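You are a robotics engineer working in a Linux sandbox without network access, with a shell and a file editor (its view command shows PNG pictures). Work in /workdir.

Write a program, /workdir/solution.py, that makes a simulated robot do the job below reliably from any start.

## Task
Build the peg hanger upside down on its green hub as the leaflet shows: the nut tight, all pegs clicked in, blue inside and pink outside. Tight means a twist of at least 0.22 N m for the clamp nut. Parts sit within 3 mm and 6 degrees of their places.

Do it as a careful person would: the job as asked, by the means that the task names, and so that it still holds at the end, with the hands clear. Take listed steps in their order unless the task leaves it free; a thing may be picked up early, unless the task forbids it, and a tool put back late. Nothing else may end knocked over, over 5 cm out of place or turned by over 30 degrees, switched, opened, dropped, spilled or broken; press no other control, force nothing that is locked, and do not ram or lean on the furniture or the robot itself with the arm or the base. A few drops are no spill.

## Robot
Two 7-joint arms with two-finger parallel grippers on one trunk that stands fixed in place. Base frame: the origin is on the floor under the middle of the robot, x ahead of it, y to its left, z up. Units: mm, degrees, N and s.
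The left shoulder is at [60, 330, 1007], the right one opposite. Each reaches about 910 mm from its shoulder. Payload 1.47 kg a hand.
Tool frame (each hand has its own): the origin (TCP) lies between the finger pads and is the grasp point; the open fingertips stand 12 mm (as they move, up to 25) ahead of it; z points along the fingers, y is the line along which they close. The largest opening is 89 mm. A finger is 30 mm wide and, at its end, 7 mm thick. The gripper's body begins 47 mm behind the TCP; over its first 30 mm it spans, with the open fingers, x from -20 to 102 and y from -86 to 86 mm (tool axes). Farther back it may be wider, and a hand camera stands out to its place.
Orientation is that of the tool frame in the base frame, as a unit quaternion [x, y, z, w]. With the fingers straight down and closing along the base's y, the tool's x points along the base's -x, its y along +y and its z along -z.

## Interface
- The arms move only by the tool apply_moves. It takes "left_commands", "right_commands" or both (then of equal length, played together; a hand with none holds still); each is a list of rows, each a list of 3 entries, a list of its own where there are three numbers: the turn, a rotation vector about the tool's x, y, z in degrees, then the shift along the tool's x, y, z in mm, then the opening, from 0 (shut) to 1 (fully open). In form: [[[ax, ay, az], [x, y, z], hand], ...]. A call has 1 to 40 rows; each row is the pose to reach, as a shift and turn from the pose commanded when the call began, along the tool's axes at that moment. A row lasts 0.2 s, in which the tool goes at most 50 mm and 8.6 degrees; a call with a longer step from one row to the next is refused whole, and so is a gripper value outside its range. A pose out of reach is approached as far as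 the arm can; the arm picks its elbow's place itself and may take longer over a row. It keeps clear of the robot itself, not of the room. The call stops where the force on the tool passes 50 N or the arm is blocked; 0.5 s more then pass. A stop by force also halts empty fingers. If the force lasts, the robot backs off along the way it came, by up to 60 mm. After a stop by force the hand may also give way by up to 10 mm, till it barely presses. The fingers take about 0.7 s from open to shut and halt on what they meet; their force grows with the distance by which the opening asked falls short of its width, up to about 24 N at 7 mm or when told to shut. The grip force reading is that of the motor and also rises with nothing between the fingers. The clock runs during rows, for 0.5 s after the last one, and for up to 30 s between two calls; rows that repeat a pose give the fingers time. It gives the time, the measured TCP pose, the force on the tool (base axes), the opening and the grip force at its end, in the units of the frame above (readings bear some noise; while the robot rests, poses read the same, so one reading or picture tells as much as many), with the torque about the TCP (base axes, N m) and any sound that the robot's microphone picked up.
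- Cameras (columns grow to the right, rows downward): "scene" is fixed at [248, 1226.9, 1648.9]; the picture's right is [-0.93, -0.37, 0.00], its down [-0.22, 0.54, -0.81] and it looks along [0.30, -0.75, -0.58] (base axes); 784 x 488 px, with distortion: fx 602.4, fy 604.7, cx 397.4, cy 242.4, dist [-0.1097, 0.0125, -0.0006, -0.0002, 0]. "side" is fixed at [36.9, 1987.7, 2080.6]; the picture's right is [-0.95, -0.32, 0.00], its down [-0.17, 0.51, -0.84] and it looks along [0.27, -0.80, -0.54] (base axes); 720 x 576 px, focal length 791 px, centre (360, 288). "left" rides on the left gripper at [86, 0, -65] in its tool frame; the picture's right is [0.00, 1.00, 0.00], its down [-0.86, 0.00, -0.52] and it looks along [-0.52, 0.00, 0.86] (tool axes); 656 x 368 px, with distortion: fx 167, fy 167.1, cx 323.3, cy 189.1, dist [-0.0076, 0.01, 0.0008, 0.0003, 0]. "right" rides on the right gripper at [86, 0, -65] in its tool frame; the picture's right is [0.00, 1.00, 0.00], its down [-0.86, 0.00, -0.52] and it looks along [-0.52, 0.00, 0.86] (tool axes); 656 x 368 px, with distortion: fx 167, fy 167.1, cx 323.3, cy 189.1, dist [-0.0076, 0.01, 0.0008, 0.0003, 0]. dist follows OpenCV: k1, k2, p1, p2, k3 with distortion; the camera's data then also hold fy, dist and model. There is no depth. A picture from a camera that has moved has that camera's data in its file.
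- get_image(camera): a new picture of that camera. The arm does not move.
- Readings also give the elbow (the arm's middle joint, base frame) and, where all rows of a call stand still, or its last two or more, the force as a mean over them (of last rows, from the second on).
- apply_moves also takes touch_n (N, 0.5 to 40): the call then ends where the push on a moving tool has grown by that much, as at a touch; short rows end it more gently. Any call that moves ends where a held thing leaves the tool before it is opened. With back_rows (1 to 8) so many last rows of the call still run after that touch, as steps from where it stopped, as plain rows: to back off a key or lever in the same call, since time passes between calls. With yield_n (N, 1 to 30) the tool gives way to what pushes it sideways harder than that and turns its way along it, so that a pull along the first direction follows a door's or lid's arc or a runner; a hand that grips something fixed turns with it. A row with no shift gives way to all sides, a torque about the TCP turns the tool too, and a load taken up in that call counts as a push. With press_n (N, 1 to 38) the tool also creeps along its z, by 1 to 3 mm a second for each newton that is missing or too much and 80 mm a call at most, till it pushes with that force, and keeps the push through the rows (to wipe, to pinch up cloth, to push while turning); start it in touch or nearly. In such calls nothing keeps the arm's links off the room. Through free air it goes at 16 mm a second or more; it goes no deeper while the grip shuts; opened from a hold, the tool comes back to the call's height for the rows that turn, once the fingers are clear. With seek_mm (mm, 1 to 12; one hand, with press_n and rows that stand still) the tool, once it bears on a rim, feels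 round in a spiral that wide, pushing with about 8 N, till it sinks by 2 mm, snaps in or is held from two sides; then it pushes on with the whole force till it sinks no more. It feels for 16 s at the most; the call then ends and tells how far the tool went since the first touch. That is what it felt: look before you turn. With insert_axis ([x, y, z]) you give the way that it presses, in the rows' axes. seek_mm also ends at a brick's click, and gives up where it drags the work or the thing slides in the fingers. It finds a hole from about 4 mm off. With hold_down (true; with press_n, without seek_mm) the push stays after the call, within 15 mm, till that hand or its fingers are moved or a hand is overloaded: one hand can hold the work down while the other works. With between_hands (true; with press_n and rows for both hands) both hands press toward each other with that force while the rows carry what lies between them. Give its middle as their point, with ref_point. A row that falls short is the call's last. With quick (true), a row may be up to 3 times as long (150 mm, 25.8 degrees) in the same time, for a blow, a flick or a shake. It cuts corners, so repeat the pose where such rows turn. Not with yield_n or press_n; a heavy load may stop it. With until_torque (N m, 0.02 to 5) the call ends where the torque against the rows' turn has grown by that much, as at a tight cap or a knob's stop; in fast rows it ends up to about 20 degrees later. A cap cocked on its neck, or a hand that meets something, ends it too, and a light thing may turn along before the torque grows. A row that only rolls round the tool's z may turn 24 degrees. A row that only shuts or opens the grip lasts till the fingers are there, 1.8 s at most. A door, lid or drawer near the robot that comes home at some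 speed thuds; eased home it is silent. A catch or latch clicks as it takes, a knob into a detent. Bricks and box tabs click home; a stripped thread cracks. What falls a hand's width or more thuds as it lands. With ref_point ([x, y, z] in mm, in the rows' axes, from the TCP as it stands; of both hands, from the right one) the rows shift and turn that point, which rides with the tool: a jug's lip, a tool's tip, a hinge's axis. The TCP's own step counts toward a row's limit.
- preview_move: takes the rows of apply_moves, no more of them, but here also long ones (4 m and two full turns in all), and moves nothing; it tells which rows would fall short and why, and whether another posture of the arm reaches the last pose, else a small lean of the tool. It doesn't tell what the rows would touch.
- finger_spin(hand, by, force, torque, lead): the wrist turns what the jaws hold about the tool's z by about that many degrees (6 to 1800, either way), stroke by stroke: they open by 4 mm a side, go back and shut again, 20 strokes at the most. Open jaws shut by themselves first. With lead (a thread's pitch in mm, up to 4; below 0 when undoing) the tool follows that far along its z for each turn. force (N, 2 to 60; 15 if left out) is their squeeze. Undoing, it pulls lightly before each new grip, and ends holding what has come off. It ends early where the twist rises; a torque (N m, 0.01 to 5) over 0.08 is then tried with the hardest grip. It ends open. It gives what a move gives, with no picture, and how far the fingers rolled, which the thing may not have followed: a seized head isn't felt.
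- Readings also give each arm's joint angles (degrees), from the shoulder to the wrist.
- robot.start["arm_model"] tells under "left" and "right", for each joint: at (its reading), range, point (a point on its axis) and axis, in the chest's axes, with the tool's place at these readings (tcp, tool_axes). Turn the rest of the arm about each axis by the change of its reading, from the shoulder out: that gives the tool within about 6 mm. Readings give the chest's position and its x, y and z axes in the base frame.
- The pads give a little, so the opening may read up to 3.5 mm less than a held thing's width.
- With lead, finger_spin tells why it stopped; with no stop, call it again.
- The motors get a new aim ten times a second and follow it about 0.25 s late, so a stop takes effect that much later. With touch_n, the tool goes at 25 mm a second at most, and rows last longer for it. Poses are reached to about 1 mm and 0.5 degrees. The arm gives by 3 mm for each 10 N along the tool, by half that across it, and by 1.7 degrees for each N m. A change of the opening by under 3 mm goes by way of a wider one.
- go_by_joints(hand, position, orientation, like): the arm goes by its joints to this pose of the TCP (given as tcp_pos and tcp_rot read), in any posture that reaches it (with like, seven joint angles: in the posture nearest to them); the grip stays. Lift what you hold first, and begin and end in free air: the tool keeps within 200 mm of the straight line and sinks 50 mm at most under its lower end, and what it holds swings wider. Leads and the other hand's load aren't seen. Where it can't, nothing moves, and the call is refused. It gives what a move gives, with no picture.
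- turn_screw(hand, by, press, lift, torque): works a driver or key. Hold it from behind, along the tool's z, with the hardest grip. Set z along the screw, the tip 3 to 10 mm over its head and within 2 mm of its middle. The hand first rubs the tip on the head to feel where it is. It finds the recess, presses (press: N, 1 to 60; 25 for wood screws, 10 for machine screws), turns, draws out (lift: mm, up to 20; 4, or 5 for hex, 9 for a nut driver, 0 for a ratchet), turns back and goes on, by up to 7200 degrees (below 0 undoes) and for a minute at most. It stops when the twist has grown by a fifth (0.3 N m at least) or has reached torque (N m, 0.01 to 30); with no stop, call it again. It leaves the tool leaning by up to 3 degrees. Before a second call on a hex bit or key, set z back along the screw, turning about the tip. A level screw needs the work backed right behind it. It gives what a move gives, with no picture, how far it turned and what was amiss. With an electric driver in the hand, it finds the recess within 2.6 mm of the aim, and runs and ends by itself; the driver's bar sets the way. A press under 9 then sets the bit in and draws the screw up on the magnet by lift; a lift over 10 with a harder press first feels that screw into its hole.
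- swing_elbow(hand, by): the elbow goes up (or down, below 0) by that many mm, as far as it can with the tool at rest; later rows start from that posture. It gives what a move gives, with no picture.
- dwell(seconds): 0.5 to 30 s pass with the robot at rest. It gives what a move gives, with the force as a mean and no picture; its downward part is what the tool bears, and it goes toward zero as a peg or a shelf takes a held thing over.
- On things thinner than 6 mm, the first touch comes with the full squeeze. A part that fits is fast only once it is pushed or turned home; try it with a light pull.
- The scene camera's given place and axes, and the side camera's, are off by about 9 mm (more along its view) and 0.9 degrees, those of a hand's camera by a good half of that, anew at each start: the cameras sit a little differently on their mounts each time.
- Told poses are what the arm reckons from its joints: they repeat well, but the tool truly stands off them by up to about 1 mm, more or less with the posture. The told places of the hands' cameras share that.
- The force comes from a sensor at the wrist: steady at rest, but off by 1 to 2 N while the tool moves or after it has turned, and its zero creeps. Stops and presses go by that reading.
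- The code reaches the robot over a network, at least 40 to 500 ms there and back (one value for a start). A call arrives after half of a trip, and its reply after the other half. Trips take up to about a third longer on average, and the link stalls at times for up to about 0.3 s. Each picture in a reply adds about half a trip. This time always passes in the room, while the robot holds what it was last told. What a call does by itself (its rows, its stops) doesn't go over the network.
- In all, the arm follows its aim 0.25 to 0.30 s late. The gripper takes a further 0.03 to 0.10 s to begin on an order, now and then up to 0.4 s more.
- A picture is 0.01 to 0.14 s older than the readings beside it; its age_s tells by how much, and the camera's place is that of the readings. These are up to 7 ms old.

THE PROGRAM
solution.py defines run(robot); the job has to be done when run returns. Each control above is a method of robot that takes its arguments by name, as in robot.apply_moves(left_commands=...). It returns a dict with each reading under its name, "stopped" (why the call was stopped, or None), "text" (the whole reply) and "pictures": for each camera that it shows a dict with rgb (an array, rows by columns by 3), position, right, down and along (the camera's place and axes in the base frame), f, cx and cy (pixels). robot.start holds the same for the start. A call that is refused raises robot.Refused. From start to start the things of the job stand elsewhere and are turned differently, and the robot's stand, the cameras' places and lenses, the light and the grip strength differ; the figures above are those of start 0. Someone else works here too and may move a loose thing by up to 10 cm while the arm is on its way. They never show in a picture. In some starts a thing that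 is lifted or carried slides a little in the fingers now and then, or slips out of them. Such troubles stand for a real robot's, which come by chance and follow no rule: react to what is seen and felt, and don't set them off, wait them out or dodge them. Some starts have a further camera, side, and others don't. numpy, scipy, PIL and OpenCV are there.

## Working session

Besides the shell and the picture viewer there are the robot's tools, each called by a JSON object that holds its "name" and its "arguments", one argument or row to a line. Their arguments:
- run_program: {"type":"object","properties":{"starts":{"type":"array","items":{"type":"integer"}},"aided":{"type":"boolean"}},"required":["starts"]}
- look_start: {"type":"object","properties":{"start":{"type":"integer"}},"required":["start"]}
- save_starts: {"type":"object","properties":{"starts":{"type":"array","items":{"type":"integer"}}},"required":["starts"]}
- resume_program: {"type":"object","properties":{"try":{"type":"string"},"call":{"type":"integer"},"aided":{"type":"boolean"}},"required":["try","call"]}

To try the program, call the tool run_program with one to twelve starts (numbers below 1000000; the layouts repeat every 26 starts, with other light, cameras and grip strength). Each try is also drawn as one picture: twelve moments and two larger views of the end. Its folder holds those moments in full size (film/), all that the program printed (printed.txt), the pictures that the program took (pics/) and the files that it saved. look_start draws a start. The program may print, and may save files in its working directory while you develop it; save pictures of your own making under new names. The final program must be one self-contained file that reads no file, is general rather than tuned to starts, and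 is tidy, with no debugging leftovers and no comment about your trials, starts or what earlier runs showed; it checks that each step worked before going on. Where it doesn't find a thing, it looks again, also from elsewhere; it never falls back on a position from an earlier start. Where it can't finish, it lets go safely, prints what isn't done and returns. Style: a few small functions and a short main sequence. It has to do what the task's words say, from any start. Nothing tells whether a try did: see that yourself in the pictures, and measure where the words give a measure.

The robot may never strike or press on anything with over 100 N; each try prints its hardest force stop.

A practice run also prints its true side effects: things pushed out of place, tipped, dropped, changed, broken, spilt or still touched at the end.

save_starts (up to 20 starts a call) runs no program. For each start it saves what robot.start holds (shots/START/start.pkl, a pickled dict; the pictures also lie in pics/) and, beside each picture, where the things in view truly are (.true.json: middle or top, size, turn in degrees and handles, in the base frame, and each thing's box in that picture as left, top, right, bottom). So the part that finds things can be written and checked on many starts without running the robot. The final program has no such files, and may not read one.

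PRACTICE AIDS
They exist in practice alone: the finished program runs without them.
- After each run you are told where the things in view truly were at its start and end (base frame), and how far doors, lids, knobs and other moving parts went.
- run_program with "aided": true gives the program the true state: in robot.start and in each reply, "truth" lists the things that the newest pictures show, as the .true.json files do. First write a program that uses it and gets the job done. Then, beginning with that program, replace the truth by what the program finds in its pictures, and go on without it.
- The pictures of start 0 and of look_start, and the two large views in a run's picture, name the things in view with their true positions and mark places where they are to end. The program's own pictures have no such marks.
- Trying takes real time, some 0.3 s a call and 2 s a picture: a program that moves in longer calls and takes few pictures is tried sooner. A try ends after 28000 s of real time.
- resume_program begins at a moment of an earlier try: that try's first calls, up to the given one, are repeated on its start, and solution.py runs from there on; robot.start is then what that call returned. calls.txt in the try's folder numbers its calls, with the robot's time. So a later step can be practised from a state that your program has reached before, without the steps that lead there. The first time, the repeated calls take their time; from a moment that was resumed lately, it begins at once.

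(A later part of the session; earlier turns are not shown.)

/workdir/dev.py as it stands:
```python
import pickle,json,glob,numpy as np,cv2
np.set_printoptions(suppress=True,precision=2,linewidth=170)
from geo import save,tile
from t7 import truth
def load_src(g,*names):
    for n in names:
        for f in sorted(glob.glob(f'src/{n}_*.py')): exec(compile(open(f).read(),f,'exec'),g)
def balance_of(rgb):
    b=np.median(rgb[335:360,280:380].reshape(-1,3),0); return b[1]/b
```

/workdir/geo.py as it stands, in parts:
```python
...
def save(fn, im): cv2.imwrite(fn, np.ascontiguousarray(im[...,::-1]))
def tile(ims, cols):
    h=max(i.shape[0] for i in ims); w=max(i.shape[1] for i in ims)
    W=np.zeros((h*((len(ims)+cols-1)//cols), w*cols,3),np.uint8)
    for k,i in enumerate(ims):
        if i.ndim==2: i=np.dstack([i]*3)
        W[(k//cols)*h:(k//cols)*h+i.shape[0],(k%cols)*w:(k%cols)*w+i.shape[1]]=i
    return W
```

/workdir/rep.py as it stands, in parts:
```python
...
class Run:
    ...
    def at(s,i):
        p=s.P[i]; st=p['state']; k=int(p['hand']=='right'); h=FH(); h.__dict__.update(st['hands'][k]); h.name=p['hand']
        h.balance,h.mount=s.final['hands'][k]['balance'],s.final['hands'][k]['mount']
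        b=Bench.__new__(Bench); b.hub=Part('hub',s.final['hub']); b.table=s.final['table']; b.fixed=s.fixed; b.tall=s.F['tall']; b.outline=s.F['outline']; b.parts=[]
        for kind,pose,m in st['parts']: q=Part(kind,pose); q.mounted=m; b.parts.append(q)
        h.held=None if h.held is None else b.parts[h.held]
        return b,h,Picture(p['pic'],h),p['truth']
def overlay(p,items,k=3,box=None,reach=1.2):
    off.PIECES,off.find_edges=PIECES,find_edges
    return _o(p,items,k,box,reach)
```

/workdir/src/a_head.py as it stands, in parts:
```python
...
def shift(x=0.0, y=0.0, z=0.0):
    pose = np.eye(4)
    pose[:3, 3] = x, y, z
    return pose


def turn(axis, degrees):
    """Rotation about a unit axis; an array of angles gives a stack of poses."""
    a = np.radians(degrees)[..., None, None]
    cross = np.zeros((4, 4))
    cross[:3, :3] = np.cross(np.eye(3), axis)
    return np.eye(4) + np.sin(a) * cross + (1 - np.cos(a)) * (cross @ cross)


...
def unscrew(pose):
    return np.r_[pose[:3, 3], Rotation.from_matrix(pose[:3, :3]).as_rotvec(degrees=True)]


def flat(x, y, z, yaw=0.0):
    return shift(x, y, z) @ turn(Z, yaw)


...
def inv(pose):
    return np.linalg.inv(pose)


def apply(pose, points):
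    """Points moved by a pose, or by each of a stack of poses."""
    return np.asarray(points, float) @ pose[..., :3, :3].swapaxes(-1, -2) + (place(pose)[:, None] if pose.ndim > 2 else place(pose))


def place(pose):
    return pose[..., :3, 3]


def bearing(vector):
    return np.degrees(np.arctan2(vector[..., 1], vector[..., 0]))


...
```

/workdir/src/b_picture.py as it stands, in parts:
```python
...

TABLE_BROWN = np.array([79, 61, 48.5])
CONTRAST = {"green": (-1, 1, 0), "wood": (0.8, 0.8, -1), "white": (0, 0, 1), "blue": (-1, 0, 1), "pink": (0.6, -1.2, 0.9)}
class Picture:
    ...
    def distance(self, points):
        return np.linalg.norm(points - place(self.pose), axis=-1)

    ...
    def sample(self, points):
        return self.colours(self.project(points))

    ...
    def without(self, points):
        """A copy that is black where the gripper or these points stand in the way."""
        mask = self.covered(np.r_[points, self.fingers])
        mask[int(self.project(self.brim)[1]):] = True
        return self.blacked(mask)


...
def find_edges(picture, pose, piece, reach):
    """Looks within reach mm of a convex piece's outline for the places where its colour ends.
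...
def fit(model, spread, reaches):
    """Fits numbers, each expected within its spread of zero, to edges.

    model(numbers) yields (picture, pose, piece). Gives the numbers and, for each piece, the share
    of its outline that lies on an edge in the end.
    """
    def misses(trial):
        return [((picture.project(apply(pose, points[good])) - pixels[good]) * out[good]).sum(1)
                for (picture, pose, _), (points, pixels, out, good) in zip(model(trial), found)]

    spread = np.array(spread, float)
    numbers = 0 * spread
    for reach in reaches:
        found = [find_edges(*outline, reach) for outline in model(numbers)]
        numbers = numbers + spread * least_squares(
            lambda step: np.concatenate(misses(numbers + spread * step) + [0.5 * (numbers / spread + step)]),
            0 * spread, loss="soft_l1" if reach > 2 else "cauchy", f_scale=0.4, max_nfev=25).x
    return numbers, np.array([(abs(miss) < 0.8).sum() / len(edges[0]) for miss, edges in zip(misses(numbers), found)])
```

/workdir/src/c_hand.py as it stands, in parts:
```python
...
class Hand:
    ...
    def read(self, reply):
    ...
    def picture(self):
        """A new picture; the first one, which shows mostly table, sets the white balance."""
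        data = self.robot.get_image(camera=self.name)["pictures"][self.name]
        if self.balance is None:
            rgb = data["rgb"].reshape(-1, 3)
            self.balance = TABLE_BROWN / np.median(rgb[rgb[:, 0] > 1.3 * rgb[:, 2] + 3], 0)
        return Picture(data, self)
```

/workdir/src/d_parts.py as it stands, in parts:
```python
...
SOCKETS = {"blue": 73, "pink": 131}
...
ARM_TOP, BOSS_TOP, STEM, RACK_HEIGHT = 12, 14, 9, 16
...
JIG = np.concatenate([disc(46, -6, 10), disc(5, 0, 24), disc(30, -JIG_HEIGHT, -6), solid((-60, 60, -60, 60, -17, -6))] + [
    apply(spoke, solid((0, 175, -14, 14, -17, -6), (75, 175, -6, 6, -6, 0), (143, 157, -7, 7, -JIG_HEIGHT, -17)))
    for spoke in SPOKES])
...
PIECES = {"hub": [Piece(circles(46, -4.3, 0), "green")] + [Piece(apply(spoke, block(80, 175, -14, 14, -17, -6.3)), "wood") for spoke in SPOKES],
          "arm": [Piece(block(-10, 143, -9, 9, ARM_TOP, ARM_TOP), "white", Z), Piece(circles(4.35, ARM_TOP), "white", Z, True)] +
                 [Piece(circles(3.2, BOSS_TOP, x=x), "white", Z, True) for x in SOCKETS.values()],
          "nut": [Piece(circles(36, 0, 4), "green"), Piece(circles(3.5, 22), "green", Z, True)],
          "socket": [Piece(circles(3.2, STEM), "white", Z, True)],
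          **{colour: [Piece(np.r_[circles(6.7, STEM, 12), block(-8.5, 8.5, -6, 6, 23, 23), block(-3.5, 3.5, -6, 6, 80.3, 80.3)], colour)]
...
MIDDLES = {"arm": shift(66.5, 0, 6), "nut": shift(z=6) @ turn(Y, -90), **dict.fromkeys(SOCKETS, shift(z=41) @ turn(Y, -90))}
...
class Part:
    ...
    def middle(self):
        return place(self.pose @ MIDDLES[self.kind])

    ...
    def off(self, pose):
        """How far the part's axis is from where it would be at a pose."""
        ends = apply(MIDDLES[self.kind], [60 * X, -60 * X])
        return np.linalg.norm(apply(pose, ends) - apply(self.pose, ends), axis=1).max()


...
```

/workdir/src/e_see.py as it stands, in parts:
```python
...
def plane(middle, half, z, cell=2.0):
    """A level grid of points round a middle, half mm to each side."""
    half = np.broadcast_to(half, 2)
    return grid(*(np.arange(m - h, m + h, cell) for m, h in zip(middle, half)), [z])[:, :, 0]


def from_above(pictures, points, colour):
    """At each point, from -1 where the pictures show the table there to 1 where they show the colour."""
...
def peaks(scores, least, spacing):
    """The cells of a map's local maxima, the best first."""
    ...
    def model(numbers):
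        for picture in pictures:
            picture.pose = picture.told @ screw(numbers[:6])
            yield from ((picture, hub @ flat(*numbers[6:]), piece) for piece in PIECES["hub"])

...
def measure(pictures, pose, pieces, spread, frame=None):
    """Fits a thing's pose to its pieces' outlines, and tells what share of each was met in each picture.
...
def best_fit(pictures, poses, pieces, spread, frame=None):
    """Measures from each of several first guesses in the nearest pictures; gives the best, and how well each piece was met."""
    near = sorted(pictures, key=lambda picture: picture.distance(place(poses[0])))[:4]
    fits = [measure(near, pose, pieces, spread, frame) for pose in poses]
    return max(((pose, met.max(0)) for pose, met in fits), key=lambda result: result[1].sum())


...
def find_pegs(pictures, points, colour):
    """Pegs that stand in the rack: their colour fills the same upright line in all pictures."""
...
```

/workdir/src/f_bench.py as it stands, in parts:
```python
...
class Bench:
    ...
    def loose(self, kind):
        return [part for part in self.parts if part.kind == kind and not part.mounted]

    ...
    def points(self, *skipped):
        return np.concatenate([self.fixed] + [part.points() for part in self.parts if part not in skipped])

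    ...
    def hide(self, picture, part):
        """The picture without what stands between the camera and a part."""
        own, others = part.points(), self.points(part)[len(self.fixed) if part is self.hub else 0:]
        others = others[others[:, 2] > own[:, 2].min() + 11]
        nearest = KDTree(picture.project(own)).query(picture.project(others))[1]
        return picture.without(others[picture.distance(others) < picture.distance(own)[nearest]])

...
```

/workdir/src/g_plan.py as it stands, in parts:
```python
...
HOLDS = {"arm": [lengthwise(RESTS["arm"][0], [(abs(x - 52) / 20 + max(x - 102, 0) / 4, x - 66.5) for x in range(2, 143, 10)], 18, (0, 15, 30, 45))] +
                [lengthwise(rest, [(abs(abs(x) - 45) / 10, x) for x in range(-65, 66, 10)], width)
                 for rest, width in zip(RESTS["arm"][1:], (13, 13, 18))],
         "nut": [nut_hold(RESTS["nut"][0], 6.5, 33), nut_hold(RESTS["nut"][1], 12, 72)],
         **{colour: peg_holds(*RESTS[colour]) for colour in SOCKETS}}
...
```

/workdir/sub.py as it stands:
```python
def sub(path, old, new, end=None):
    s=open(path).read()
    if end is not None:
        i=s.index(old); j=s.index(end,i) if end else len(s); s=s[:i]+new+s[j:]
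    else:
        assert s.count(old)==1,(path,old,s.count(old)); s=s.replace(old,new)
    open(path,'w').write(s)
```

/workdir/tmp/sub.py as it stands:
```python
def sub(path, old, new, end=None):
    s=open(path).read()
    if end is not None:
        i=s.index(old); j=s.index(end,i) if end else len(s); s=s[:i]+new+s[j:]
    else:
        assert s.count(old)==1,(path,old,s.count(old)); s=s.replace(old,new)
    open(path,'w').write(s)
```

```bash
cd /workdir && cat rep.py t52.py t54.py t57.py; sed -n "770,866p" runs/032_start1/trace.txt | grep -E "pic|#" | cut -c1-200
```

```text
# replay helper: pictures of a run with the program's state at that moment
from dev import *
load_src(globals(),'a','b','c','d','e','e2','f','g')
def note(*a,**k): pass
load_src(globals(),'h')
from off import overlay as _o
import off,time
class FH: pass
class Run:
    def __init__(s,name):
        s.dir='runs/'+name; s.P=pickle.load(open(s.dir+'/pics.pkl','rb')); s.F=pickle.load(open(s.dir+'/fixed.pkl','rb'))
        s.final=s.P[-1]['state']; f=s.F['fixed']; s.fixed=f
        if name[:3]=='021': n=len(JIG)+len(s.F['tall']); s.fixed=np.r_[f[:n],f[n:][f[n:,2]<760]]
        if s.F['outline'] is not None and s.F['outline'].ndim==3: s.F['outline']=ConvexHull(cv2.boxPoints(cv2.minAreaRect(s.F['outline'][:,0].astype(np.float32)))).equations
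    def at(s,i):
        p=s.P[i]; st=p['state']; k=int(p['hand']=='right'); h=FH(); h.__dict__.update(st['hands'][k]); h.name=p['hand']
        h.balance,h.mount=s.final['hands'][k]['balance'],s.final['hands'][k]['mount']
        b=Bench.__new__(Bench); b.hub=Part('hub',s.final['hub']); b.table=s.final['table']; b.fixed=s.fixed; b.tall=s.F['tall']; b.outline=s.F['outline']; b.parts=[]
        for kind,pose,m in st['parts']: q=Part(kind,pose); q.mounted=m; b.parts.append(q)
        h.held=None if h.held is None else b.parts[h.held]
        return b,h,Picture(p['pic'],h),p['truth']
def overlay(p,items,k=3,box=None,reach=1.2):
    off.PIECES,off.find_edges=PIECES,find_edges
    return _o(p,items,k,box,reach)
from rep import *
import sys
r=Run(sys.argv[1]); ims=[]
for i in map(int,sys.argv[2:]):
    im=np.clip(r.at(i)[2].rgb*1.2,0,255).astype(np.uint8).copy(); cv2.putText(im,str(i),(3,14),0,.5,(255,255,0),1); ims.append(im)
save('tmp/a.png',tile(ims,3 if len(ims)>4 else 2))
# coarse stray search on recorded surveys: t54.py RUN first last
from rep import *
import sys,re
NAME={'arm':'hanger arm','nut':'clamp nut','blue':'swivel peg','pink':'swivel peg'}
def survey(name,i0,i1,ims):
    r=Run(name); A=[r.at(i) for i in range(i0,i1+1)]; b=A[0][0]; P=[a[2] for a in A]
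    T={tuple(t['centre']):t for a in A[-20:] for t in a[3]}.values()
    mounted=[p for p in b.parts if p.mounted]
    hidden=np.concatenate([apply(b.hub.pose,JIG)]+[p.points() for p in mounted]); points=plane(place(b.hub.pose)[:2]+50,(330,720),b.table)
    clear=[p.without(hidden) for p in P]
    b.parts=mounted+[part for kind in COUNTS if len([p for p in mounted if p.kind==kind])<COUNTS[kind] for part in find_upright(clear,points,kind) if b.is_open(part.middle())]
    for kind in ['arm']:
        n=b.missing(kind)
        for k in range(n+2*(n>0)):
            t0=time.time(); part,score=b.locate(P,kind,place(b.hub.pose)+50,(330,720),4); b.parts.append(part)
            t=min((t for t in T if t['name']==NAME[kind]),key=lambda t:np.linalg.norm(part.middle()-t['centre']),default=dict(centre=0,tilt=None))
            print(name[4:],kind,'EXTRA' if k>=n else '',f'{score:.2f}',(part.middle()-place(b.hub.pose)).round().astype(int).tolist(),'err',round(np.linalg.norm(part.middle()-t['centre'])),'t',t['tilt'],flush=True)
if __name__=='__main__':
    for arg in sys.argv[1:]:
        name,*rest=arg.split(':')
        if name[:3]=='021': first=pickle.load(open(f'runs/{name}/drops.pkl','rb'))[1]; survey(name,first,first+19,[])
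        elif len(rest)==2: survey(name,*map(int,rest),[])
        else:
            L=open(f'runs/{name}/trace.txt').read().split('\n'); k=[i for i,l in enumerate(L) if '# survey' in l][int(rest[0])]; j=max(i for i in range(k) if 'TROUBLE' in L[i])
            ids=[int(l.split()[3]) for l in L[j:k] if ' pic ' in l]; survey(name,ids[-20],ids[-1],[])
from rep import *
import rep,sys
r=Run(sys.argv[1]); ims=[]
for i in map(int,sys.argv[2:]):
    b,h,p,t=r.at(i); part=h.held or min((q for q in b.parts if not q.mounted),key=lambda q:np.linalg.norm(q.middle()-place(h.pose)))
    rep.PIECES['x']=ALL_PIECES[part.kind]
    ims.append(overlay(b.hide(p,part),[(part.pose,'x')],4,170)); ims.append(overlay(p,[],4,None)[::2,::2][:680,300:980])
save('tmp/a.png',np.hstack([cv2.resize(i,(500,500)) for i in ims]))
664 pic right 110 
669 pic right 111 
   # coarse pink 0.53 ERR [-0.1 -0.1  3.1] yaw -109.4 tilt 0
672 pic right 112 
675 pic right 113 
677 pic right 114 
679 pic right 115 
682 pic right 116 
   # fine 0.66 True rest 0 [-0.8, -0.7, -0.5] ERR [-0.6  0.4  0.4] yaw -178.6 tilt 0
   # coarse pink 0.41 ERR [ 1.5  0.3 -0.2] yaw 16.6 tilt 91
689 pic right 117 
694 pic right 118 
697 pic right 119 
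699 pic right 120 
704 pic right 121 
   # fine 0.49 False rest 0 [-0.1, -0.1, -0.1] ERR [ 3.5 -4.3 18.8] yaw -131.6 tilt 91
   # coarse pink 0.44 ERR [ 1.8 -0.  -0. ] yaw 45.6 tilt 91
712 pic right 122 
715 pic right 123 
717 pic right 124 
719 pic right 125 
724 pic right 126 
   # fine 0.47 False rest 0 [-0.2, -0.2, -0.1] ERR [ 4.8 -4.  21.6] yaw -57.3 tilt 91
   # coarse pink 0.46 ERR [2.  0.2 0.9] yaw 4.8 tilt 91
732 pic right 127 
737 pic right 128 
742 pic right 129 
744 pic right 130 
749 pic right 131 
   # fine 0.46 False rest 0 [-0.1, -0.1, -0.1] ERR [ 4.7 -3.5 18.4] yaw -152.0 tilt 91
   # survey 
```

```bash
cd /workdir && export OMP_NUM_THREADS=1 && python t52.py 032_start1 117 118 119 120 121 83
```

```text
(no output)
```

View /workdir/tmp/a.png

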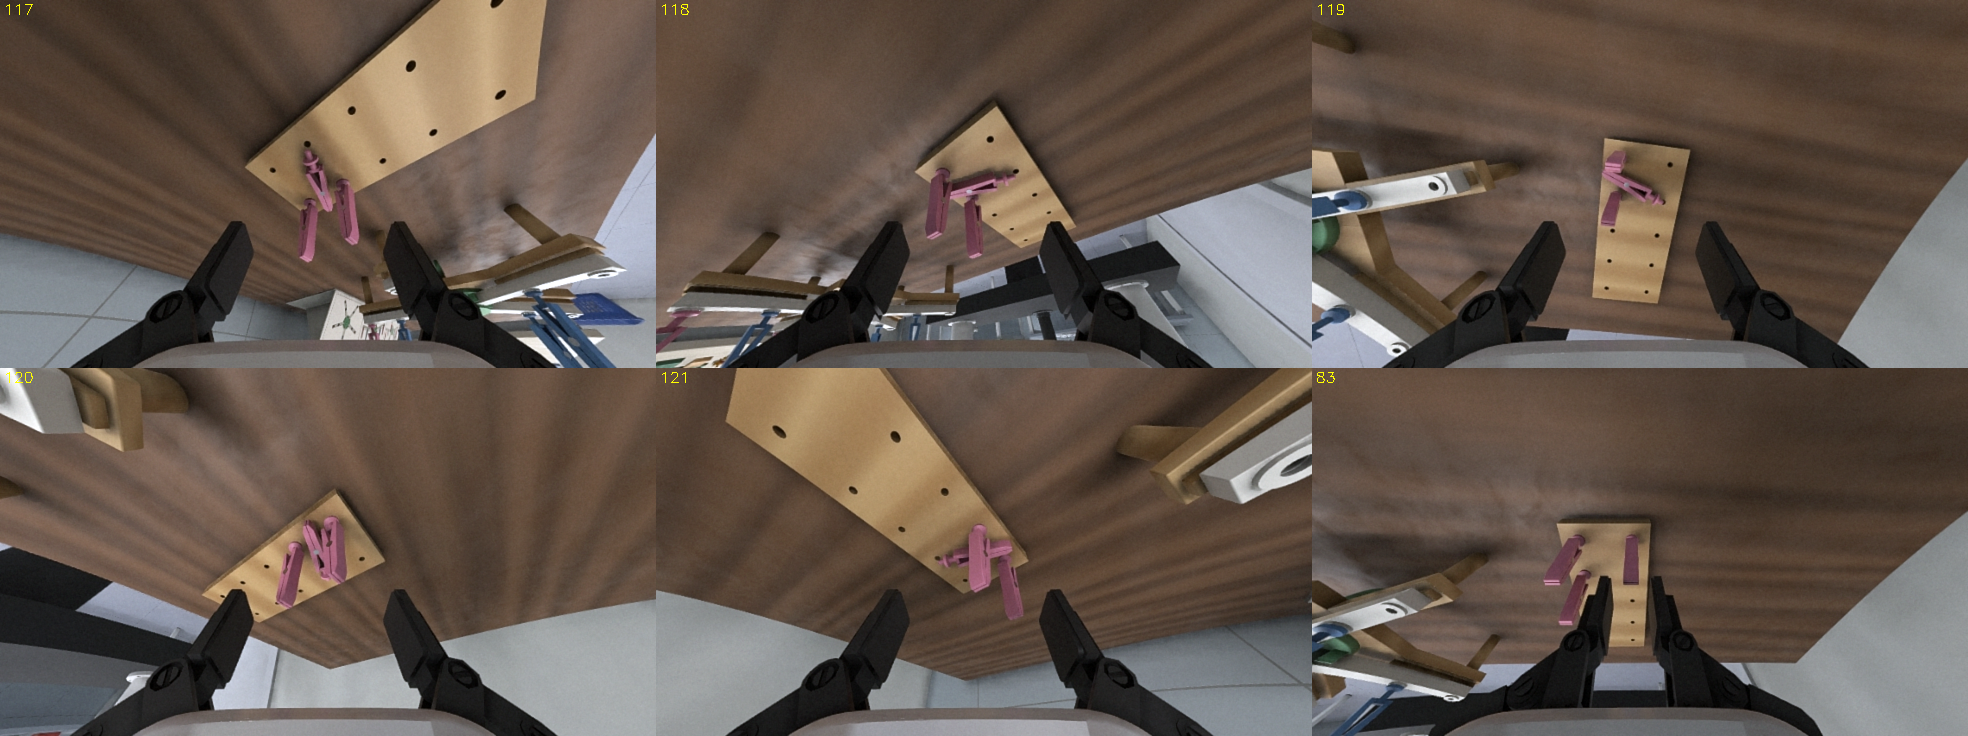

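```bash
cd /workdir && for s in 16 12; do n=$(grep -n TROUBLE runs/032_start$s/trace.txt | head -1 | cut -d: -f1); echo "== $s"; sed -n "$((n-34)),$((n+16))p" runs/032_start$s/trace.txt | grep -v go_by | cut -c1-210; done; for s in 0 2 7 11 12 16 22; do echo "== $s"; grep -n -E "TROUBLE|NUDGE|coarse|fine|shown|taking over|pressed|REFUSED|straighten" runs/032_start$s/trace.txt | cut -c1-170; done
```

```text
== 16
   # survey [643.19, 50.59, 793.86, 0.0, 0.0, -0.01] [array([-3.1, -0.1, -7.1,  0. ,  0.2,  0.3]), array([  1.7,   3.7, -13.3,  -0.3,  -0.2,  -0.4])] 
     arm [774, 332]; arm [665, 455]; arm [742, 123]; arm [541, 365]; arm [523, 517]; nut [564, 181]; blue [628, -295]; blue [676, -296]; blue [628, -235]; blue [532, -295]; pink [724, -296]; pink [676, -235]; p
   # PLAN arm rest 0 cost 12 left at [741.3  56.9 720.4] grip [52.   0.   8.6] tilt -24 side 180 slant [-1.   9.1 10.9] exit [ 0. 40.  0.] goal [ 620.9   34.4  793.9 -144. ]
218 377.4 apply l 4r  [744.2, 118.6, 782.8] F [-0.5, -0.4, -1.1] w 36.3  
219 pic left 52 
   # last look arm [-0.13, 0.2, 0.0, 0.0, 0.0, -0.13] [0.54, 0.0, 1.0, 0.56] ERR [0.4 0.3 0.4] yaw -0.1 tilt 0
220 380.1 apply l 9r {'touch_n': 5} [744.3, 119.2, 755.0] F [0.0, -0.1, 0.2] w 36.3  
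221 381.2 apply l 1r  [744.4, 119.2, 755.9] F [0.5, -0.4, 1.8] w 18.5  
222 384.7 apply l 14r  [743.2, 159.1, 832.4] F [0.0, 0.1, -0.4] w 18.5  
223 386.4 apply l 3r  [744.3, 159.4, 892.9] F [-0.1, -0.1, 0.1] w 18.5  
228 396.6 apply l 4r  [571.5, -2.7, 845.2] F [0.5, -0.2, -0.2] w 18.5  
229 pic left 53 
   # in hand [-0.31, -0.08, 2.98, -0.01, -1.1, -0.17] [0.34, 1.0, 0.38, 0.0] ERR [ 0.2 -0.   0.4] yaw 0.1 tilt 5
   # host [-0.04, 0.1, 0.0, 0.0, 0.0, -0.0] [[0.81, 0.39, 0.41, 0.0, 0.0, 0.47]]
230 400.1 apply l 11r {'touch_n': 3} [570.9, -2.9, 830.1] F [0.2, -0.1, 0.5] w 18.5 ['stopped in row 11 (left hand): TOUCH'] 
231 405.7 apply l 3r {'press_n': 3, 'seek_mm': 3} [572.1, -1.8, 829.9] F [0.0, -0.3, 0.7] w 18.0 ['the left tool went since the first touch: [0.9, 0.9, -0.3]', 'stopped in row 3 (left hand): it sank and bears a
232 406.8 apply l 2r  [571.9, -1.7, 848.9] F [-0.1, 0.4, -0.5] w 18.0  
233 407.8 apply l 1r  [572.3, -2.0, 864.4] F [-0.2, 0.2, -0.4] w 18.0  
235 409.8 apply l 2r  [570.8, -1.8, 846.4] F [0.1, 0.0, -0.2] w 18.0  
236 pic left 54 
   # in hand [-0.16, -0.66, 3.44, -0.0, 0.22, -0.9] [0.34, 1.0, 0.19, 0.38] ERR [0.9 0.6 0. ] yaw 0.1 tilt 3
   # host [0.13, 0.59, 0.0, 0.0, 0.0, -0.0] [[0.76, 0.41, 0.42, 0.01, 0.0, 0.43]]
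237 413.5 apply l 12r {'touch_n': 3} [571.3, -1.5, 829.6] F [0.1, -0.6, 0.2] w 18.0 ['stopped in row 12 (left hand): TOUCH'] 
238 419.9 apply l 3r {'press_n': 3, 'seek_mm': 3} [569.8, -3.5, 829.3] F [0.1, 0.0, 0.9] w 18.0 ['the left tool went since the first touch: [-1.6, -1.9, -0.2]', 'stopped in row 3 (left hand): it sank and bears 
239 421.2 apply l 3r  [569.5, -4.2, 849.4] F [0.3, 0.0, -0.5] w 18.0  
   # TROUBLE the hanger arm doesn't go into its place
240 422.2 apply l 1r  [569.2, -3.4, 864.6] F [0.2, 0.2, -0.3] w 18.0  
246 432.5 apply r 1r  [506.1, -88.8, 1047.0] F [0.4, -0.7, 0.5] w 88.9  
247 pic right 55 
   # shown [-6.0, 0.0, 3.0, 0.0, 2.0, 0.0] 0.82 [1.57, 9.25, 1.38, -0.0, -0.31, -0.0] [0.54, 0.0, 0.44, 0.0, 0.0, 0.0, 0.0, 0.0, 0.0] ERR [-1.6 -5.2  8. ] yaw -0.3 tilt 38
252 443.8 apply l 13r {'touch_n': 8} [567.3, -138.5, 773.3] F [0.1, -0.1, 0.0] w 18.0  
253 pic left 56 
   # in hand [-0.34, 2.49, -0.62, -0.04, 9.42, 0.5] [0.02, 0.19, 0.0, 0.06] ERR [-9.3  7.2  1.7] yaw -0.4 tilt 2
== 12
   # coarse pink 0.58 ERR [-0.6  0.5  3. ] yaw 132.8 tilt 0
206 pic right 47 
209 pic right 48 
211 pic right 49 
214 pic right 50 
215 386.2 apply r 1r  [731.8, -218.1, 857.6] F [0.0, 1.0, -0.4] w 88.9  
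218 pic right 51 
   # fine 0.61 True rest 0 [-0.9, -0.7, -0.5] ERR [-1.1  0.2  0.4] yaw 4.4 tilt 0
   # survey [642.79, 50.47, 793.63, 0.0, 0.0, 0.01] [array([ 0.1,  5.4, -6.3,  0.2,  0.7, -0.4]), array([ 2.9,  2.1, 10.2, -0. , -0.3,  0. ])] 
     arm [476, 253]; arm [609, 191]; arm [471, 489]; arm [734, 113]; nut [614, -120]; blue [627, -295]; blue [675, -295]; blue [627, -235]; blue [531, -295]; blue [532, -235]; pink [723, -295]; pink [675, -235]
   # PLAN arm rest 0 cost 22 left at [717.   49.  720.1] grip [142.    0.   11.3] tilt -36 side 180 slant [-1.  -3.9  2.9] exit [ 0. 40.  0.] goal [ 620.5   34.3  793.6 -144. ]
223 410.0 apply l 4r  [753.9, 201.0, 781.0] F [-1.4, 0.3, 0.3] w 27.6  
224 pic left 52 
   # last look arm [0.32, 0.23, 0.0, 0.0, 0.0, 0.19] [0.94, 0.88, 1.0, 0.12] ERR [0.3 0.8 0.1] yaw -0.3 tilt 0
225 412.9 apply l 9r {'touch_n': 5} [753.6, 200.8, 752.3] F [0.2, 0.1, -0.2] w 27.6  
226 414.3 apply l 1r  [753.5, 200.8, 752.1] F [0.1, 0.0, -0.2] w 0.0  
227 415.5 apply l 1r  [753.5, 200.8, 752.1] F [0.1, -0.1, -0.2] w 28.1  
   # TROUBLE the fingers didn't get hold of the hanger arm
228 417.8 apply l 2r  [752.7, 199.7, 811.3] F [0.0, 0.0, 0.0] w 28.1  
232 424.8 apply l 1r  [540.5, 217.4, 909.7] F [-0.5, 0.7, -0.4] w 88.9  
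233 pic left 53 
237 pic left 54 
241 pic left 55 
== 0
155:   # TROUBLE a part slipped out of the fingers
265:   # coarse arm 0.46 ERR [-2.8 -0.5  1.5] yaw 1.4 tilt 90
283:   # fine 0.67 True rest 1 [-2.3, -1.9, -1.2] ERR [-1.1 -0.3  0.1] yaw -0.5 tilt 90
284:   # coarse pink 0.54 ERR [-2.4  0.5  7.8] yaw -7.9 tilt 0
302:   # fine 0.65 True rest 0 [-0.9, -0.8, -0.6] ERR [-0.5  0.1  0.4] yaw 19.7 tilt 0
322:   # shown [21.0, 0.0, 3.0, 0.0, 2.0, 0.0] 0.69 [0.49, 0.65, 0.09, 0.0, -0.06, -0.0] [0.51, 0.0, 0.0, 0.0, 0.0, 0.0, 0.44, 0.88, 0.0] ERR [-1.1 -0.9  0.1] yaw -1.1 ti
334:   # taking over taker [52.0, -0.0, 26.5] [0.0, 0.0, -1.0] giver [112.23, 17.43, 6.65] [-0.0, -1.0, -0.0]
508:   # straighten left [102.0, 0.0, 2.5] [0.0, 0.0, -1.0]
516:   # straighten left [102.0, 0.0, 5.62] [0.21, -0.0, -0.98]
530:   # straighten left [102.0, 0.0, 2.5] [-0.0, 0.0, -1.0]
540:   # straighten left [102.0, 0.0, 2.5] [-0.0, -0.0, -1.0]
550:   # straighten left [102.0, 0.0, 2.5] [0.0, -0.0, -1.0]
== 2
225:   # TROUBLE the hanger arm isn't where it was
372:   # straighten left [102.0, 0.0, 2.5] [0.0, 0.0, -1.0]
384:   # straighten left [102.0, 0.0, 2.5] [-0.0, 0.0, -1.0]
394:   # straighten left [102.0, 0.0, 2.5] [-0.0, -0.0, -1.0]
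404:   # straighten left [102.0, 0.0, 2.5] [0.0, 0.0, -1.0]
415:   # straighten left [102.0, 0.0, 2.5] [0.0, -0.0, -1.0]
== 7
154:   # TROUBLE a part slipped out of the fingers
398:   # straighten left [102.0, 0.0, 11.32] [0.59, -0.0, -0.81]
407:   # straighten left [102.0, 0.0, 2.5] [-0.0, -0.0, -1.0]
416:   # straighten left [102.0, 0.0, 2.5] [-0.0, 0.0, -1.0]
426:   # straighten left [102.0, 0.0, 2.5] [0.0, -0.0, -1.0]
437:   # straighten right [102.0, 0.0, 2.5] [0.0, 0.0, -1.0]
== 11
126:   # TROUBLE a part slipped out of the fingers
194:   # TROUBLE the hanger arm isn't where it was
403:   # straighten left [102.0, 0.0, 2.5] [0.0, -0.0, -1.0]
414:   # straighten left [102.0, 0.0, 11.32] [0.59, -0.0, -0.81]
423:   # straighten left [102.0, 0.0, 2.5] [-0.0, -0.0, -1.0]
432:   # straighten right [102.0, 0.0, 2.5] [0.0, 0.0, -1.0]
444:   # straighten left [102.0, 0.0, 2.5] [-0.0, 0.0, -1.0]
== 12
184:   # coarse arm 0.67 ERR [-0.5 -2.8  3.9] yaw -1.2 tilt 0
201:   # fine 0.8 True rest 0 [-4.4, -4.0, -4.0] ERR [0.5 0.6 0.1] yaw -0.0 tilt 0
202:   # coarse pink 0.58 ERR [-0.6  0.5  3. ] yaw 132.8 tilt 0
222:   # fine 0.61 True rest 0 [-0.9, -0.7, -0.5] ERR [-1.1  0.2  0.4] yaw 4.4 tilt 0
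236:   # TROUBLE the fingers didn't get hold of the hanger arm
287:   # TROUBLE a part slipped out of the fingers
533:   # straighten left [102.0, 0.0, 2.5] [-0.0, 0.0, -1.0]
545:   # straighten left [102.0, 0.0, 2.5] [-0.0, -0.0, -1.0]
555:   # straighten right [102.0, 0.0, 2.5] [0.0, 0.0, -1.0]
567:   # straighten left [102.0, 0.0, 5.62] [0.21, 0.0, -0.98]
580:   # straighten left [102.0, 0.0, 2.5] [0.0, -0.0, -1.0]
780:   # straighten left [92.0, 0.0, 13.65] [0.74, 0.0, -0.67]
== 16
182:   # coarse blue 0.58 ERR [1.  0.4 5.7] yaw 86.7 tilt 0
199:   # fine 0.69 True rest 0 [-1.0, -0.8, -0.6] ERR [0.2 0.  0.7] yaw 2.9 tilt 0
200:   # coarse pink 0.6 ERR [0.3 0.4 3.5] yaw 149.3 tilt 0
217:   # fine 0.57 True rest 0 [-0.8, -0.8, -0.6] ERR [0.1 0.5 0.7] yaw 13.7 tilt 0
252:   # TROUBLE the hanger arm doesn't go into its place
261:   # shown [-6.0, 0.0, 3.0, 0.0, 2.0, 0.0] 0.82 [1.57, 9.25, 1.38, -0.0, -0.31, -0.0] [0.54, 0.0, 0.44, 0.0, 0.0, 0.0, 0.0, 0.0, 0.0] ERR [-1.6 -5.2  8. ] yaw -0.3 ti
509:   # straighten left [102.0, 0.0, 2.5] [-0.0, 0.0, -1.0]
521:   # straighten left [102.0, 0.0, 2.5] [-0.0, -0.0, -1.0]
531:   # straighten left [102.0, 0.0, 2.5] [0.0, -0.0, -1.0]
541:   # straighten right [102.0, 0.0, 2.5] [0.0, 0.0, -1.0]
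553:   # straighten left [102.0, 0.0, 5.62] [0.21, -0.0, -0.98]
883:   # pressed home 1.3393258165967836 snap
== 22
142:   # TROUBLE the hanger arm isn't where it was
214:   # TROUBLE a part slipped out of the fingers
269:REFUSED go_by_joints left [762.4250180197722, -50.121773358011254, 890.9999999999952] {} it found no way there; nothing moved
406:   # straighten right [102.0, 0.0, 2.5] [0.0, 0.0, -1.0]
414:   # straighten left [102.0, 0.0, 2.5] [0.0, -0.0, -1.0]
427:   # straighten left [102.0, 0.0, 2.5] [-0.0, -0.0, -1.0]
437:   # straighten right [102.0, 0.0, 8.6] [0.13, 0.39, -0.91]
450:   # straighten right [102.0, 0.0, 8.6] [0.41, -0.0, -0.91]
```

```bash
cd /workdir && export OMP_NUM_THREADS=1; for s in 0 1 2 7 9 11 12 16 20 22; do echo "== $s $(grep -E "# skew" runs/032_start$s/trace.txt | cut -c11-60 | tr '\n' ' ') seeks $(grep -c seek_mm runs/032_start$s/trace.txt)"; done
cat > t61.py <<'E'
# why are upright pegs missed in a survey? t61.py RUN i0 i1
from rep import *
import sys
r=Run(sys.argv[1]); L=open(r.dir+'/trace.txt').read().split('\n')
k=[i for i,l in enumerate(L) if '# coarse' in l][0]; last=max(int(l.split()[3]) for l in L[:k] if ' pic ' in l)
A=[r.at(i) for i in range(last+1)]; b=A[-1][0]
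idx=[i for i in range(last+1) if i<4 or i in (4,5,10,11,12,17) or i>=18]
P=[A[i][2] for i in idx]; clear=[p.without(apply(b.hub.pose,JIG)) for p in P]; points=plane(place(b.hub.pose)[:2]+50,(330,720),b.table)
for kind in SOCKETS:
    for pose in find_pegs(clear,points,kind):
        part=Part(kind,pose); free,met=best_fit(clear,[pose],PIECES[kind],(2,2,2,3,3,3),pose@MIDDLES[kind])
        print(kind,(place(pose)-place(b.hub.pose))[:2].round(),f'{part.off(free):.1f}',met.round(2),unscrew(inv(pose@MIDDLES[kind])@free@MIDDLES[kind]).round(1),[int(x) for x in sorted(p.distance(place(pose)) for p in P)[:4]])
E
python t61.py 032_start16; python t61.py 032_start12
```

```text
== 0 [5.54, 4.51, 4.32, 5.32, 6.07] [0.79, 0.35, 0.45, 0.91, 0.76] [0.84, 0.71, 1.73, 1.22, 0.23]  seeks 0
== 1 [7.85, 5.64, 4.79, 6.6, 4.61] [1.25, 1.29, 0.79, 2.18, 1.24] [0.98, 1.22, 1.16, 1.45, 0.91]  seeks 5
== 2 [5.66, 7.3, 6.17, 4.71, 5.13] [1.32, 0.36, 0.74, 1.61, 1.01] [1.22, 1.65, 1.9, 0.76, 1.13]  seeks 1
== 7 [4.71, 3.85, 5.67, 6.86, 5.83] [2.38, 1.29, 1.35, 1.68, 1.31] [0.97, 1.81, 1.65, 1.33, 0.76]  seeks 6
== 9 [6.95, 5.09, 4.85, 4.17, 5.89] [1.14, 0.45, 0.76, 0.94, 1.41] [1.81, 0.65, 2.64, 0.42, 2.02] [0.73, 0.86, 1.17, 0.42, 0.67]  seeks 0
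== 11 [3.34, 5.45, 3.11, 7.4, 3.06] [0.45, 1.41, 1.54, 0.7, 1.38] [0.76, 1.4, 0.87, 0.75, 0.65]  seeks 3
== 12 [4.2, 3.48, 7.12, 6.72, 6.57] [2.15, 1.06, 1.2, 2.18, 1.26] [1.73, 0.54, 1.74, 3.17, 1.89] [1.73, 1.64, 2.14, 0.6, 1.89]  seeks 1
== 16 [5.81, 5.78, 5.87, 5.86, 5.81] [2.11, 1.31, 2.32, 1.67, 0.36] [1.92, 0.54, 1.55, 1.84, 1.01]  seeks 3
== 20 [5.2, 4.11, 6.68, 3.26, 6.33] [2.61, 1.89, 1.95, 1.93, 0.49] [2.04, 1.56, 1.2, 1.58, 2.22] [1.31, 1.26, 1.99, 1.4, 1.55]  seeks 6
== 22 [4.58, 6.76, 4.93, 3.62, 2.98] [0.34, 0.66, 0.54, 1.97, 1.44] [1.35, 0.76, 1.24, 1.6, 1.94]  seeks 0
blue [ -15. -346.] 0.3 [0.96] [-0.2  0.1  0.   0.1  0.2  0. ] [263, 265, 272, 278]
blue [  33. -346.] 0.3 [1.] [-0.  -0.  -0.1 -0.  -0.2  0.1] [265, 266, 275, 280]
blue [ -15. -285.] 0.7 [1.] [ 0.1 -0.1 -0.2 -0.4 -0.5 -0.1] [225, 240, 246, 266]
blue [-111. -346.] 0.7 [0.93] [-0.5  0.   0.   0.   0.  -0.4] [272, 281, 285, 286]
pink [  81. -346.] 1.1 [0.87] [ 0.6 -0.3 -0.  -0.  -0.9  0. ] [260, 276, 292, 296]
pink [  33. -285.] 0.5 [0.92] [ 0.1  0.1 -0.  -0.  -0.2 -0.3] [225, 228, 256, 278]
pink [ -64. -346.] 0.9 [1.] [-0.1  0.1 -0.1  0.5 -0.6 -0.5] [264, 270, 272, 281]
pink [ -63. -285.] 0.9 [0.85] [-0.2  0.1 -0.1  0.3 -0.8 -0.1] [233, 245, 263, 263]
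blue [ -16. -345.] 0.4 [0.97] [-0.2  0.   0.  -0.2  0.3  0.1] [249, 254, 260, 260]
blue [  32. -345.] 0.6 [0.97] [ 0.1 -0.   0.1 -0.3 -0.2 -0.5] [257, 262, 262, 264]
blue [ -16. -285.] 0.3 [1.] [ 0.2  0.1  0.   0.3  0.1 -0.1] [217, 231, 232, 243]
blue [-112. -345.] 0.3 [0.94] [ 0.  -0.1  0.1  0.   0.1  0.2] [259, 262, 262, 281]
blue [-111. -286.] 0.2 [0.44] [-0.1 -0.  -0.  -0.2  0.1  0.1] [239, 242, 245, 266]
pink [  80. -345.] 1.0 [0.91] [ 0.5 -0.   0.  -0.7 -0.6 -0.6] [258, 273, 273, 279]
pink [  32. -285.] 0.8 [0.9] [-0.2 -0.  -0.3 -0.  -0.4 -0.3] [218, 220, 242, 255]
pink [ -64. -345.] 0.9 [0.93] [ 0.2  0.3 -0.1  0.2 -0.1 -0.6] [249, 253, 257, 266]
pink [ -64. -285.] 0.9 [0.86] [ 0.2  0.1  0.   1.4  0.5 -0.5] [225, 230, 239, 255]
```

```bash
cd /workdir && export OMP_NUM_THREADS=1; cat >> t61.py <<'E'
ims=[]
for kind,rel in (('blue',(-111,-285)),('pink',(81,-285))):
    pts=points[::2, ::2] + [0, 0, RACK_HEIGHT - STEM]; sc=np.mean([from_above(clear, pts + z * Z, kind) for z in (25, 42, 58, 75)], 0)
    c=place(b.hub.pose)[:2]+rel
    for cell in peaks(sc,0.3,9):
        if np.linalg.norm(pts[cell][:2]-c)<25:
            print(kind,pts[cell][:2]-c,sc[cell])
            near=sorted(clear,key=lambda p:p.distance(pts[cell]))[:4]
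            for y in (0,60,120):
                pose,met=measure(near,shift(*pts[cell])@turn(Z,y),PIECES[kind],(3,3,0,0,0,20)); print('  ',(place(pose)[:2]-c).round(1),bearing(pose[:3,0]).round(),met.T.round(2))
    pose=flat(*c,727); near=sorted(clear,key=lambda p:p.distance(place(pose)))[:4]
    ims+=[cv2.resize(overlay(p,[(pose,kind)],4,90),(360,360)) for p in near]
save('tmp/a.png',tile(ims,4))
E
python t61.py 032_start16 | tail -9
```

```text
pink [ -63. -285.] 0.9 [0.85] [-0.2  0.1 -0.1  0.3 -0.8 -0.1] [233, 245, 263, 263]
blue [-1.  3.] 1.0
   [-0. -0.] -5.0 [[0.   0.   0.39 0.  ]]
   [ 0.6 -0.2] 82.0 [[0.   0.   0.26 0.  ]]
   [ 0.2 -0.2] 103.0 [[0.   0.   0.29 0.  ]]
pink [-1. -1.] 0.9903259
   [-1. -1.] 0.0 [[0. 0. 0. 0.]]
   [-1. -1.] 60.0 [[0. 0. 0. 0.]]
   [-1. -1.] 120.0 [[0. 0. 0. 0.]]
```

View /workdir/tmp/a.png

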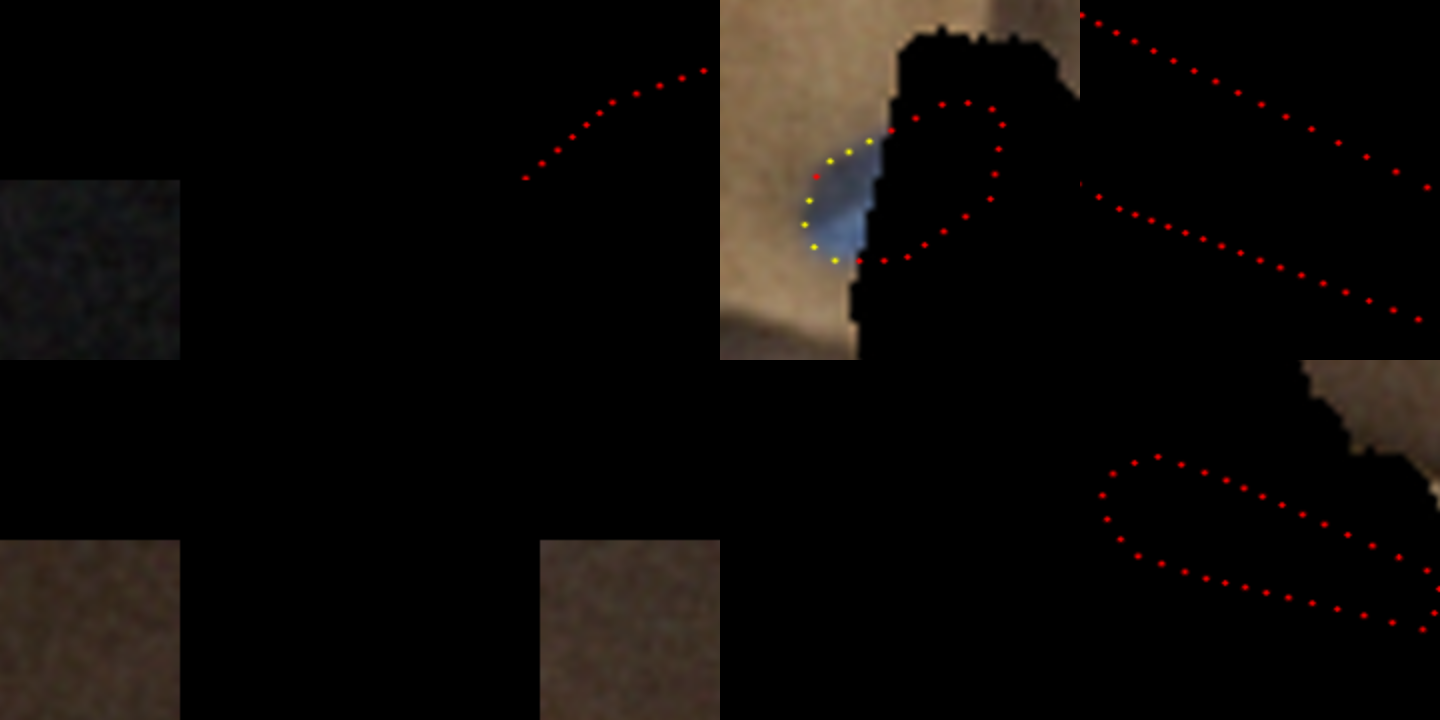

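```bash
cd /workdir && export OMP_NUM_THREADS=1; python - <<'E'
from sub import sub
sub('src/e_see.py','''    """Measures from each of several first guesses in the nearest pictures; gives the best, and how well each piece was met."""
    near = sorted(pictures, key=lambda picture: picture.distance(place(poses[0])))[:4]
''','''    """Measures from each of several first guesses in the pictures that show most; gives the best, and how well each piece was met."""
    corners = apply(poses[0], pieces[0].corners)
    inside = np.linspace(corners, corners.mean(0), 4)
    near = sorted(pictures, key=lambda picture: -((picture.sample(inside).max(-1) > 1) / picture.distance(inside)).sum())[:4]
''')
sub('src/b_picture.py','''    spread = np.array(spread, float)
    numbers = 0 * spread
    for reach in reaches:
        found = [find_edges(*outline, reach) for outline in model(numbers)]
        numbers = numbers + spread * least_squares(
            lambda step: np.concatenate(misses(numbers + spread * step) + [0.5 * (numbers / spread + step)]),
            0 * spread, loss="soft_l1" if reach > 2 else "cauchy", f_scale=0.4, max_nfev=25).x
''','''    def prior(trial):
        return np.r_[0.5 * trial / spread, np.tile(np.maximum(abs(trial / spread) - 4, 0), 50)]

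    spread = np.array(spread, float)
    numbers = 0 * spread
    for reach in reaches:
        found = [find_edges(*outline, reach) for outline in model(numbers)]
        numbers = numbers + spread * least_squares(
            lambda step: np.concatenate(misses(numbers + spread * step) + [prior(numbers + spread * step)]),
            0 * spread, loss="soft_l1" if reach > 2 else "cauchy", f_scale=0.4, max_nfev=25).x
''')
E
cat > t62.py <<'E'
from rep import *
r=Run('032_start1'); b,h,p,T=r.at(83); part=min(b.loose('pink'),key=lambda q:np.linalg.norm(q.middle()-place(h.pose))); hold=HOLDS['pink'][0]
seen,met=best_fit([b.hide(p,part)],[part.pose],PIECES['pink'],hold.spread,part.pose@inv(hold.rest)); print(unscrew(inv(part.pose)@seen).round(1),met, unscrew(part.pose).round(1))
save('tmp/a.png',np.hstack([overlay(b.hide(p,part),[(q,'pink')],6,110) for q in (part.pose,seen)]))
E
python t62.py; python t61.py 032_start16 | head -10
```

```text
[-0.   1.5  0.   0.   0.   0. ] [0.54] [ 723.2 -295.6  727.1    0.     0.    -0.6]
blue [ -15. -346.] 1.3 [0.87] [ 0.6  0.1  0.1  1.   0.5 -0.8] [264, 265, 272, 278]
blue [  33. -346.] 1.0 [1.] [ 0.8 -0.   0.1  0.1 -0.4 -0.4] [265, 266, 275, 280]
blue [ -15. -286.] 0.2 [0.95] [ 0.1 -0.  -0.  -0.5 -0.2 -0.1] [225, 240, 246, 266]
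blue [-111. -346.] 0.5 [0.94] [-0.3  0.   0.   0.7 -0.  -0.4] [272, 281, 285, 286]
blue [-112. -285.] 1.6 [0.79] [-1.1  0.3  0.1 -1.  -1.  -0. ] [250, 253, 268, 280]
pink [  81. -286.] 0.6 [0.94] [-0.   0.1 -0.1  0.  -0.3 -0.4] [219, 240, 275, 286]
pink [  81. -346.] 0.8 [0.87] [ 0.7  0.1  0.2  0.3 -0.1  0. ] [260, 276, 292, 296]
pink [  33. -286.] 0.3 [0.93] [ 0.3  0.1  0.1 -0.  -0.  -0.1] [225, 228, 257, 278]
pink [ -64. -346.] 1.5 [0.96] [ 0.4  0.3 -0.3  0.1 -0.5 -0.9] [264, 270, 272, 281]
pink [ -63. -285.] 0.9 [0.9] [-0.2  0.2  0.1  0.9 -0.7 -0.2] [233, 245, 263, 263]
```

```bash
cd /workdir && export OMP_NUM_THREADS=1; python - <<'E'
from sub import sub
sub('src/b_picture.py','''    def prior(trial):''','''    spread, units = np.array(spread, float), np.zeros(len(spread))
    for reach in reaches:
        found = [find_edges(*outline, reach) for outline in model(spread * units)]
        units = units + least_squares(lambda step: np.concatenate(misses(spread * (units + step)) + [0.5 * (units + step)]), 0 * units,
                                      bounds=(np.minimum(-LEEWAY - units, -0.01), np.maximum(LEEWAY - units, 0.01)),
                                      loss="soft_l1" if reach > 2 else "cauchy", f_scale=0.4, max_nfev=25).x
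    return spread * units, np.array([(abs(miss) < 0.8).sum() / len(edges[0]) for miss, edges in zip(misses(spread * units), found)])
''','\0') if False else None
s=open('src/b_picture.py').read(); i=s.index('    def prior(trial):')
s=s[:i]+'''    spread, units = np.array(spread, float), np.zeros(len(spread))
    for reach in reaches:
        found = [find_edges(*outline, reach) for outline in model(spread * units)]
        units = units + least_squares(lambda step: np.concatenate(misses(spread * (units + step)) + [0.5 * (units + step)]), 0 * units,
                                      bounds=(np.minimum(-LEEWAY - units, -0.01), np.maximum(LEEWAY - units, 0.01)),
                                      loss="soft_l1" if reach > 2 else "cauchy", f_scale=0.4, max_nfev=25).x
    return spread * units, np.array([(abs(miss) < 0.8).sum() / len(edges[0]) for miss, edges in zip(misses(spread * units), found)])
'''
s=s.replace('TABLE_BROWN = np.array([79, 61, 48.5])','TABLE_BROWN, LEEWAY = np.array([79, 61, 48.5]), 5').replace('each expected within its spread of zero, to edges.','each expected within its spread of zero and never beyond LEEWAY times that, to edges.')
open('src/b_picture.py','w').write(s)
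E
python t62.py; sed -i 's/48.5\]), 5/48.5]), 500/' src/b_picture.py; python t62.py; sed -i 's/48.5\]), 500/48.5]), 5/' src/b_picture.py
```

```text
[0.  1.4 0.  0.  0.  0. ] [0.37] [ 723.2 -295.6  727.1    0.     0.    -0.6]
[13.5  0.2  0.   0.   0.   0. ] [0.34] [ 723.2 -295.6  727.1    0.     0.    -0.6]
```

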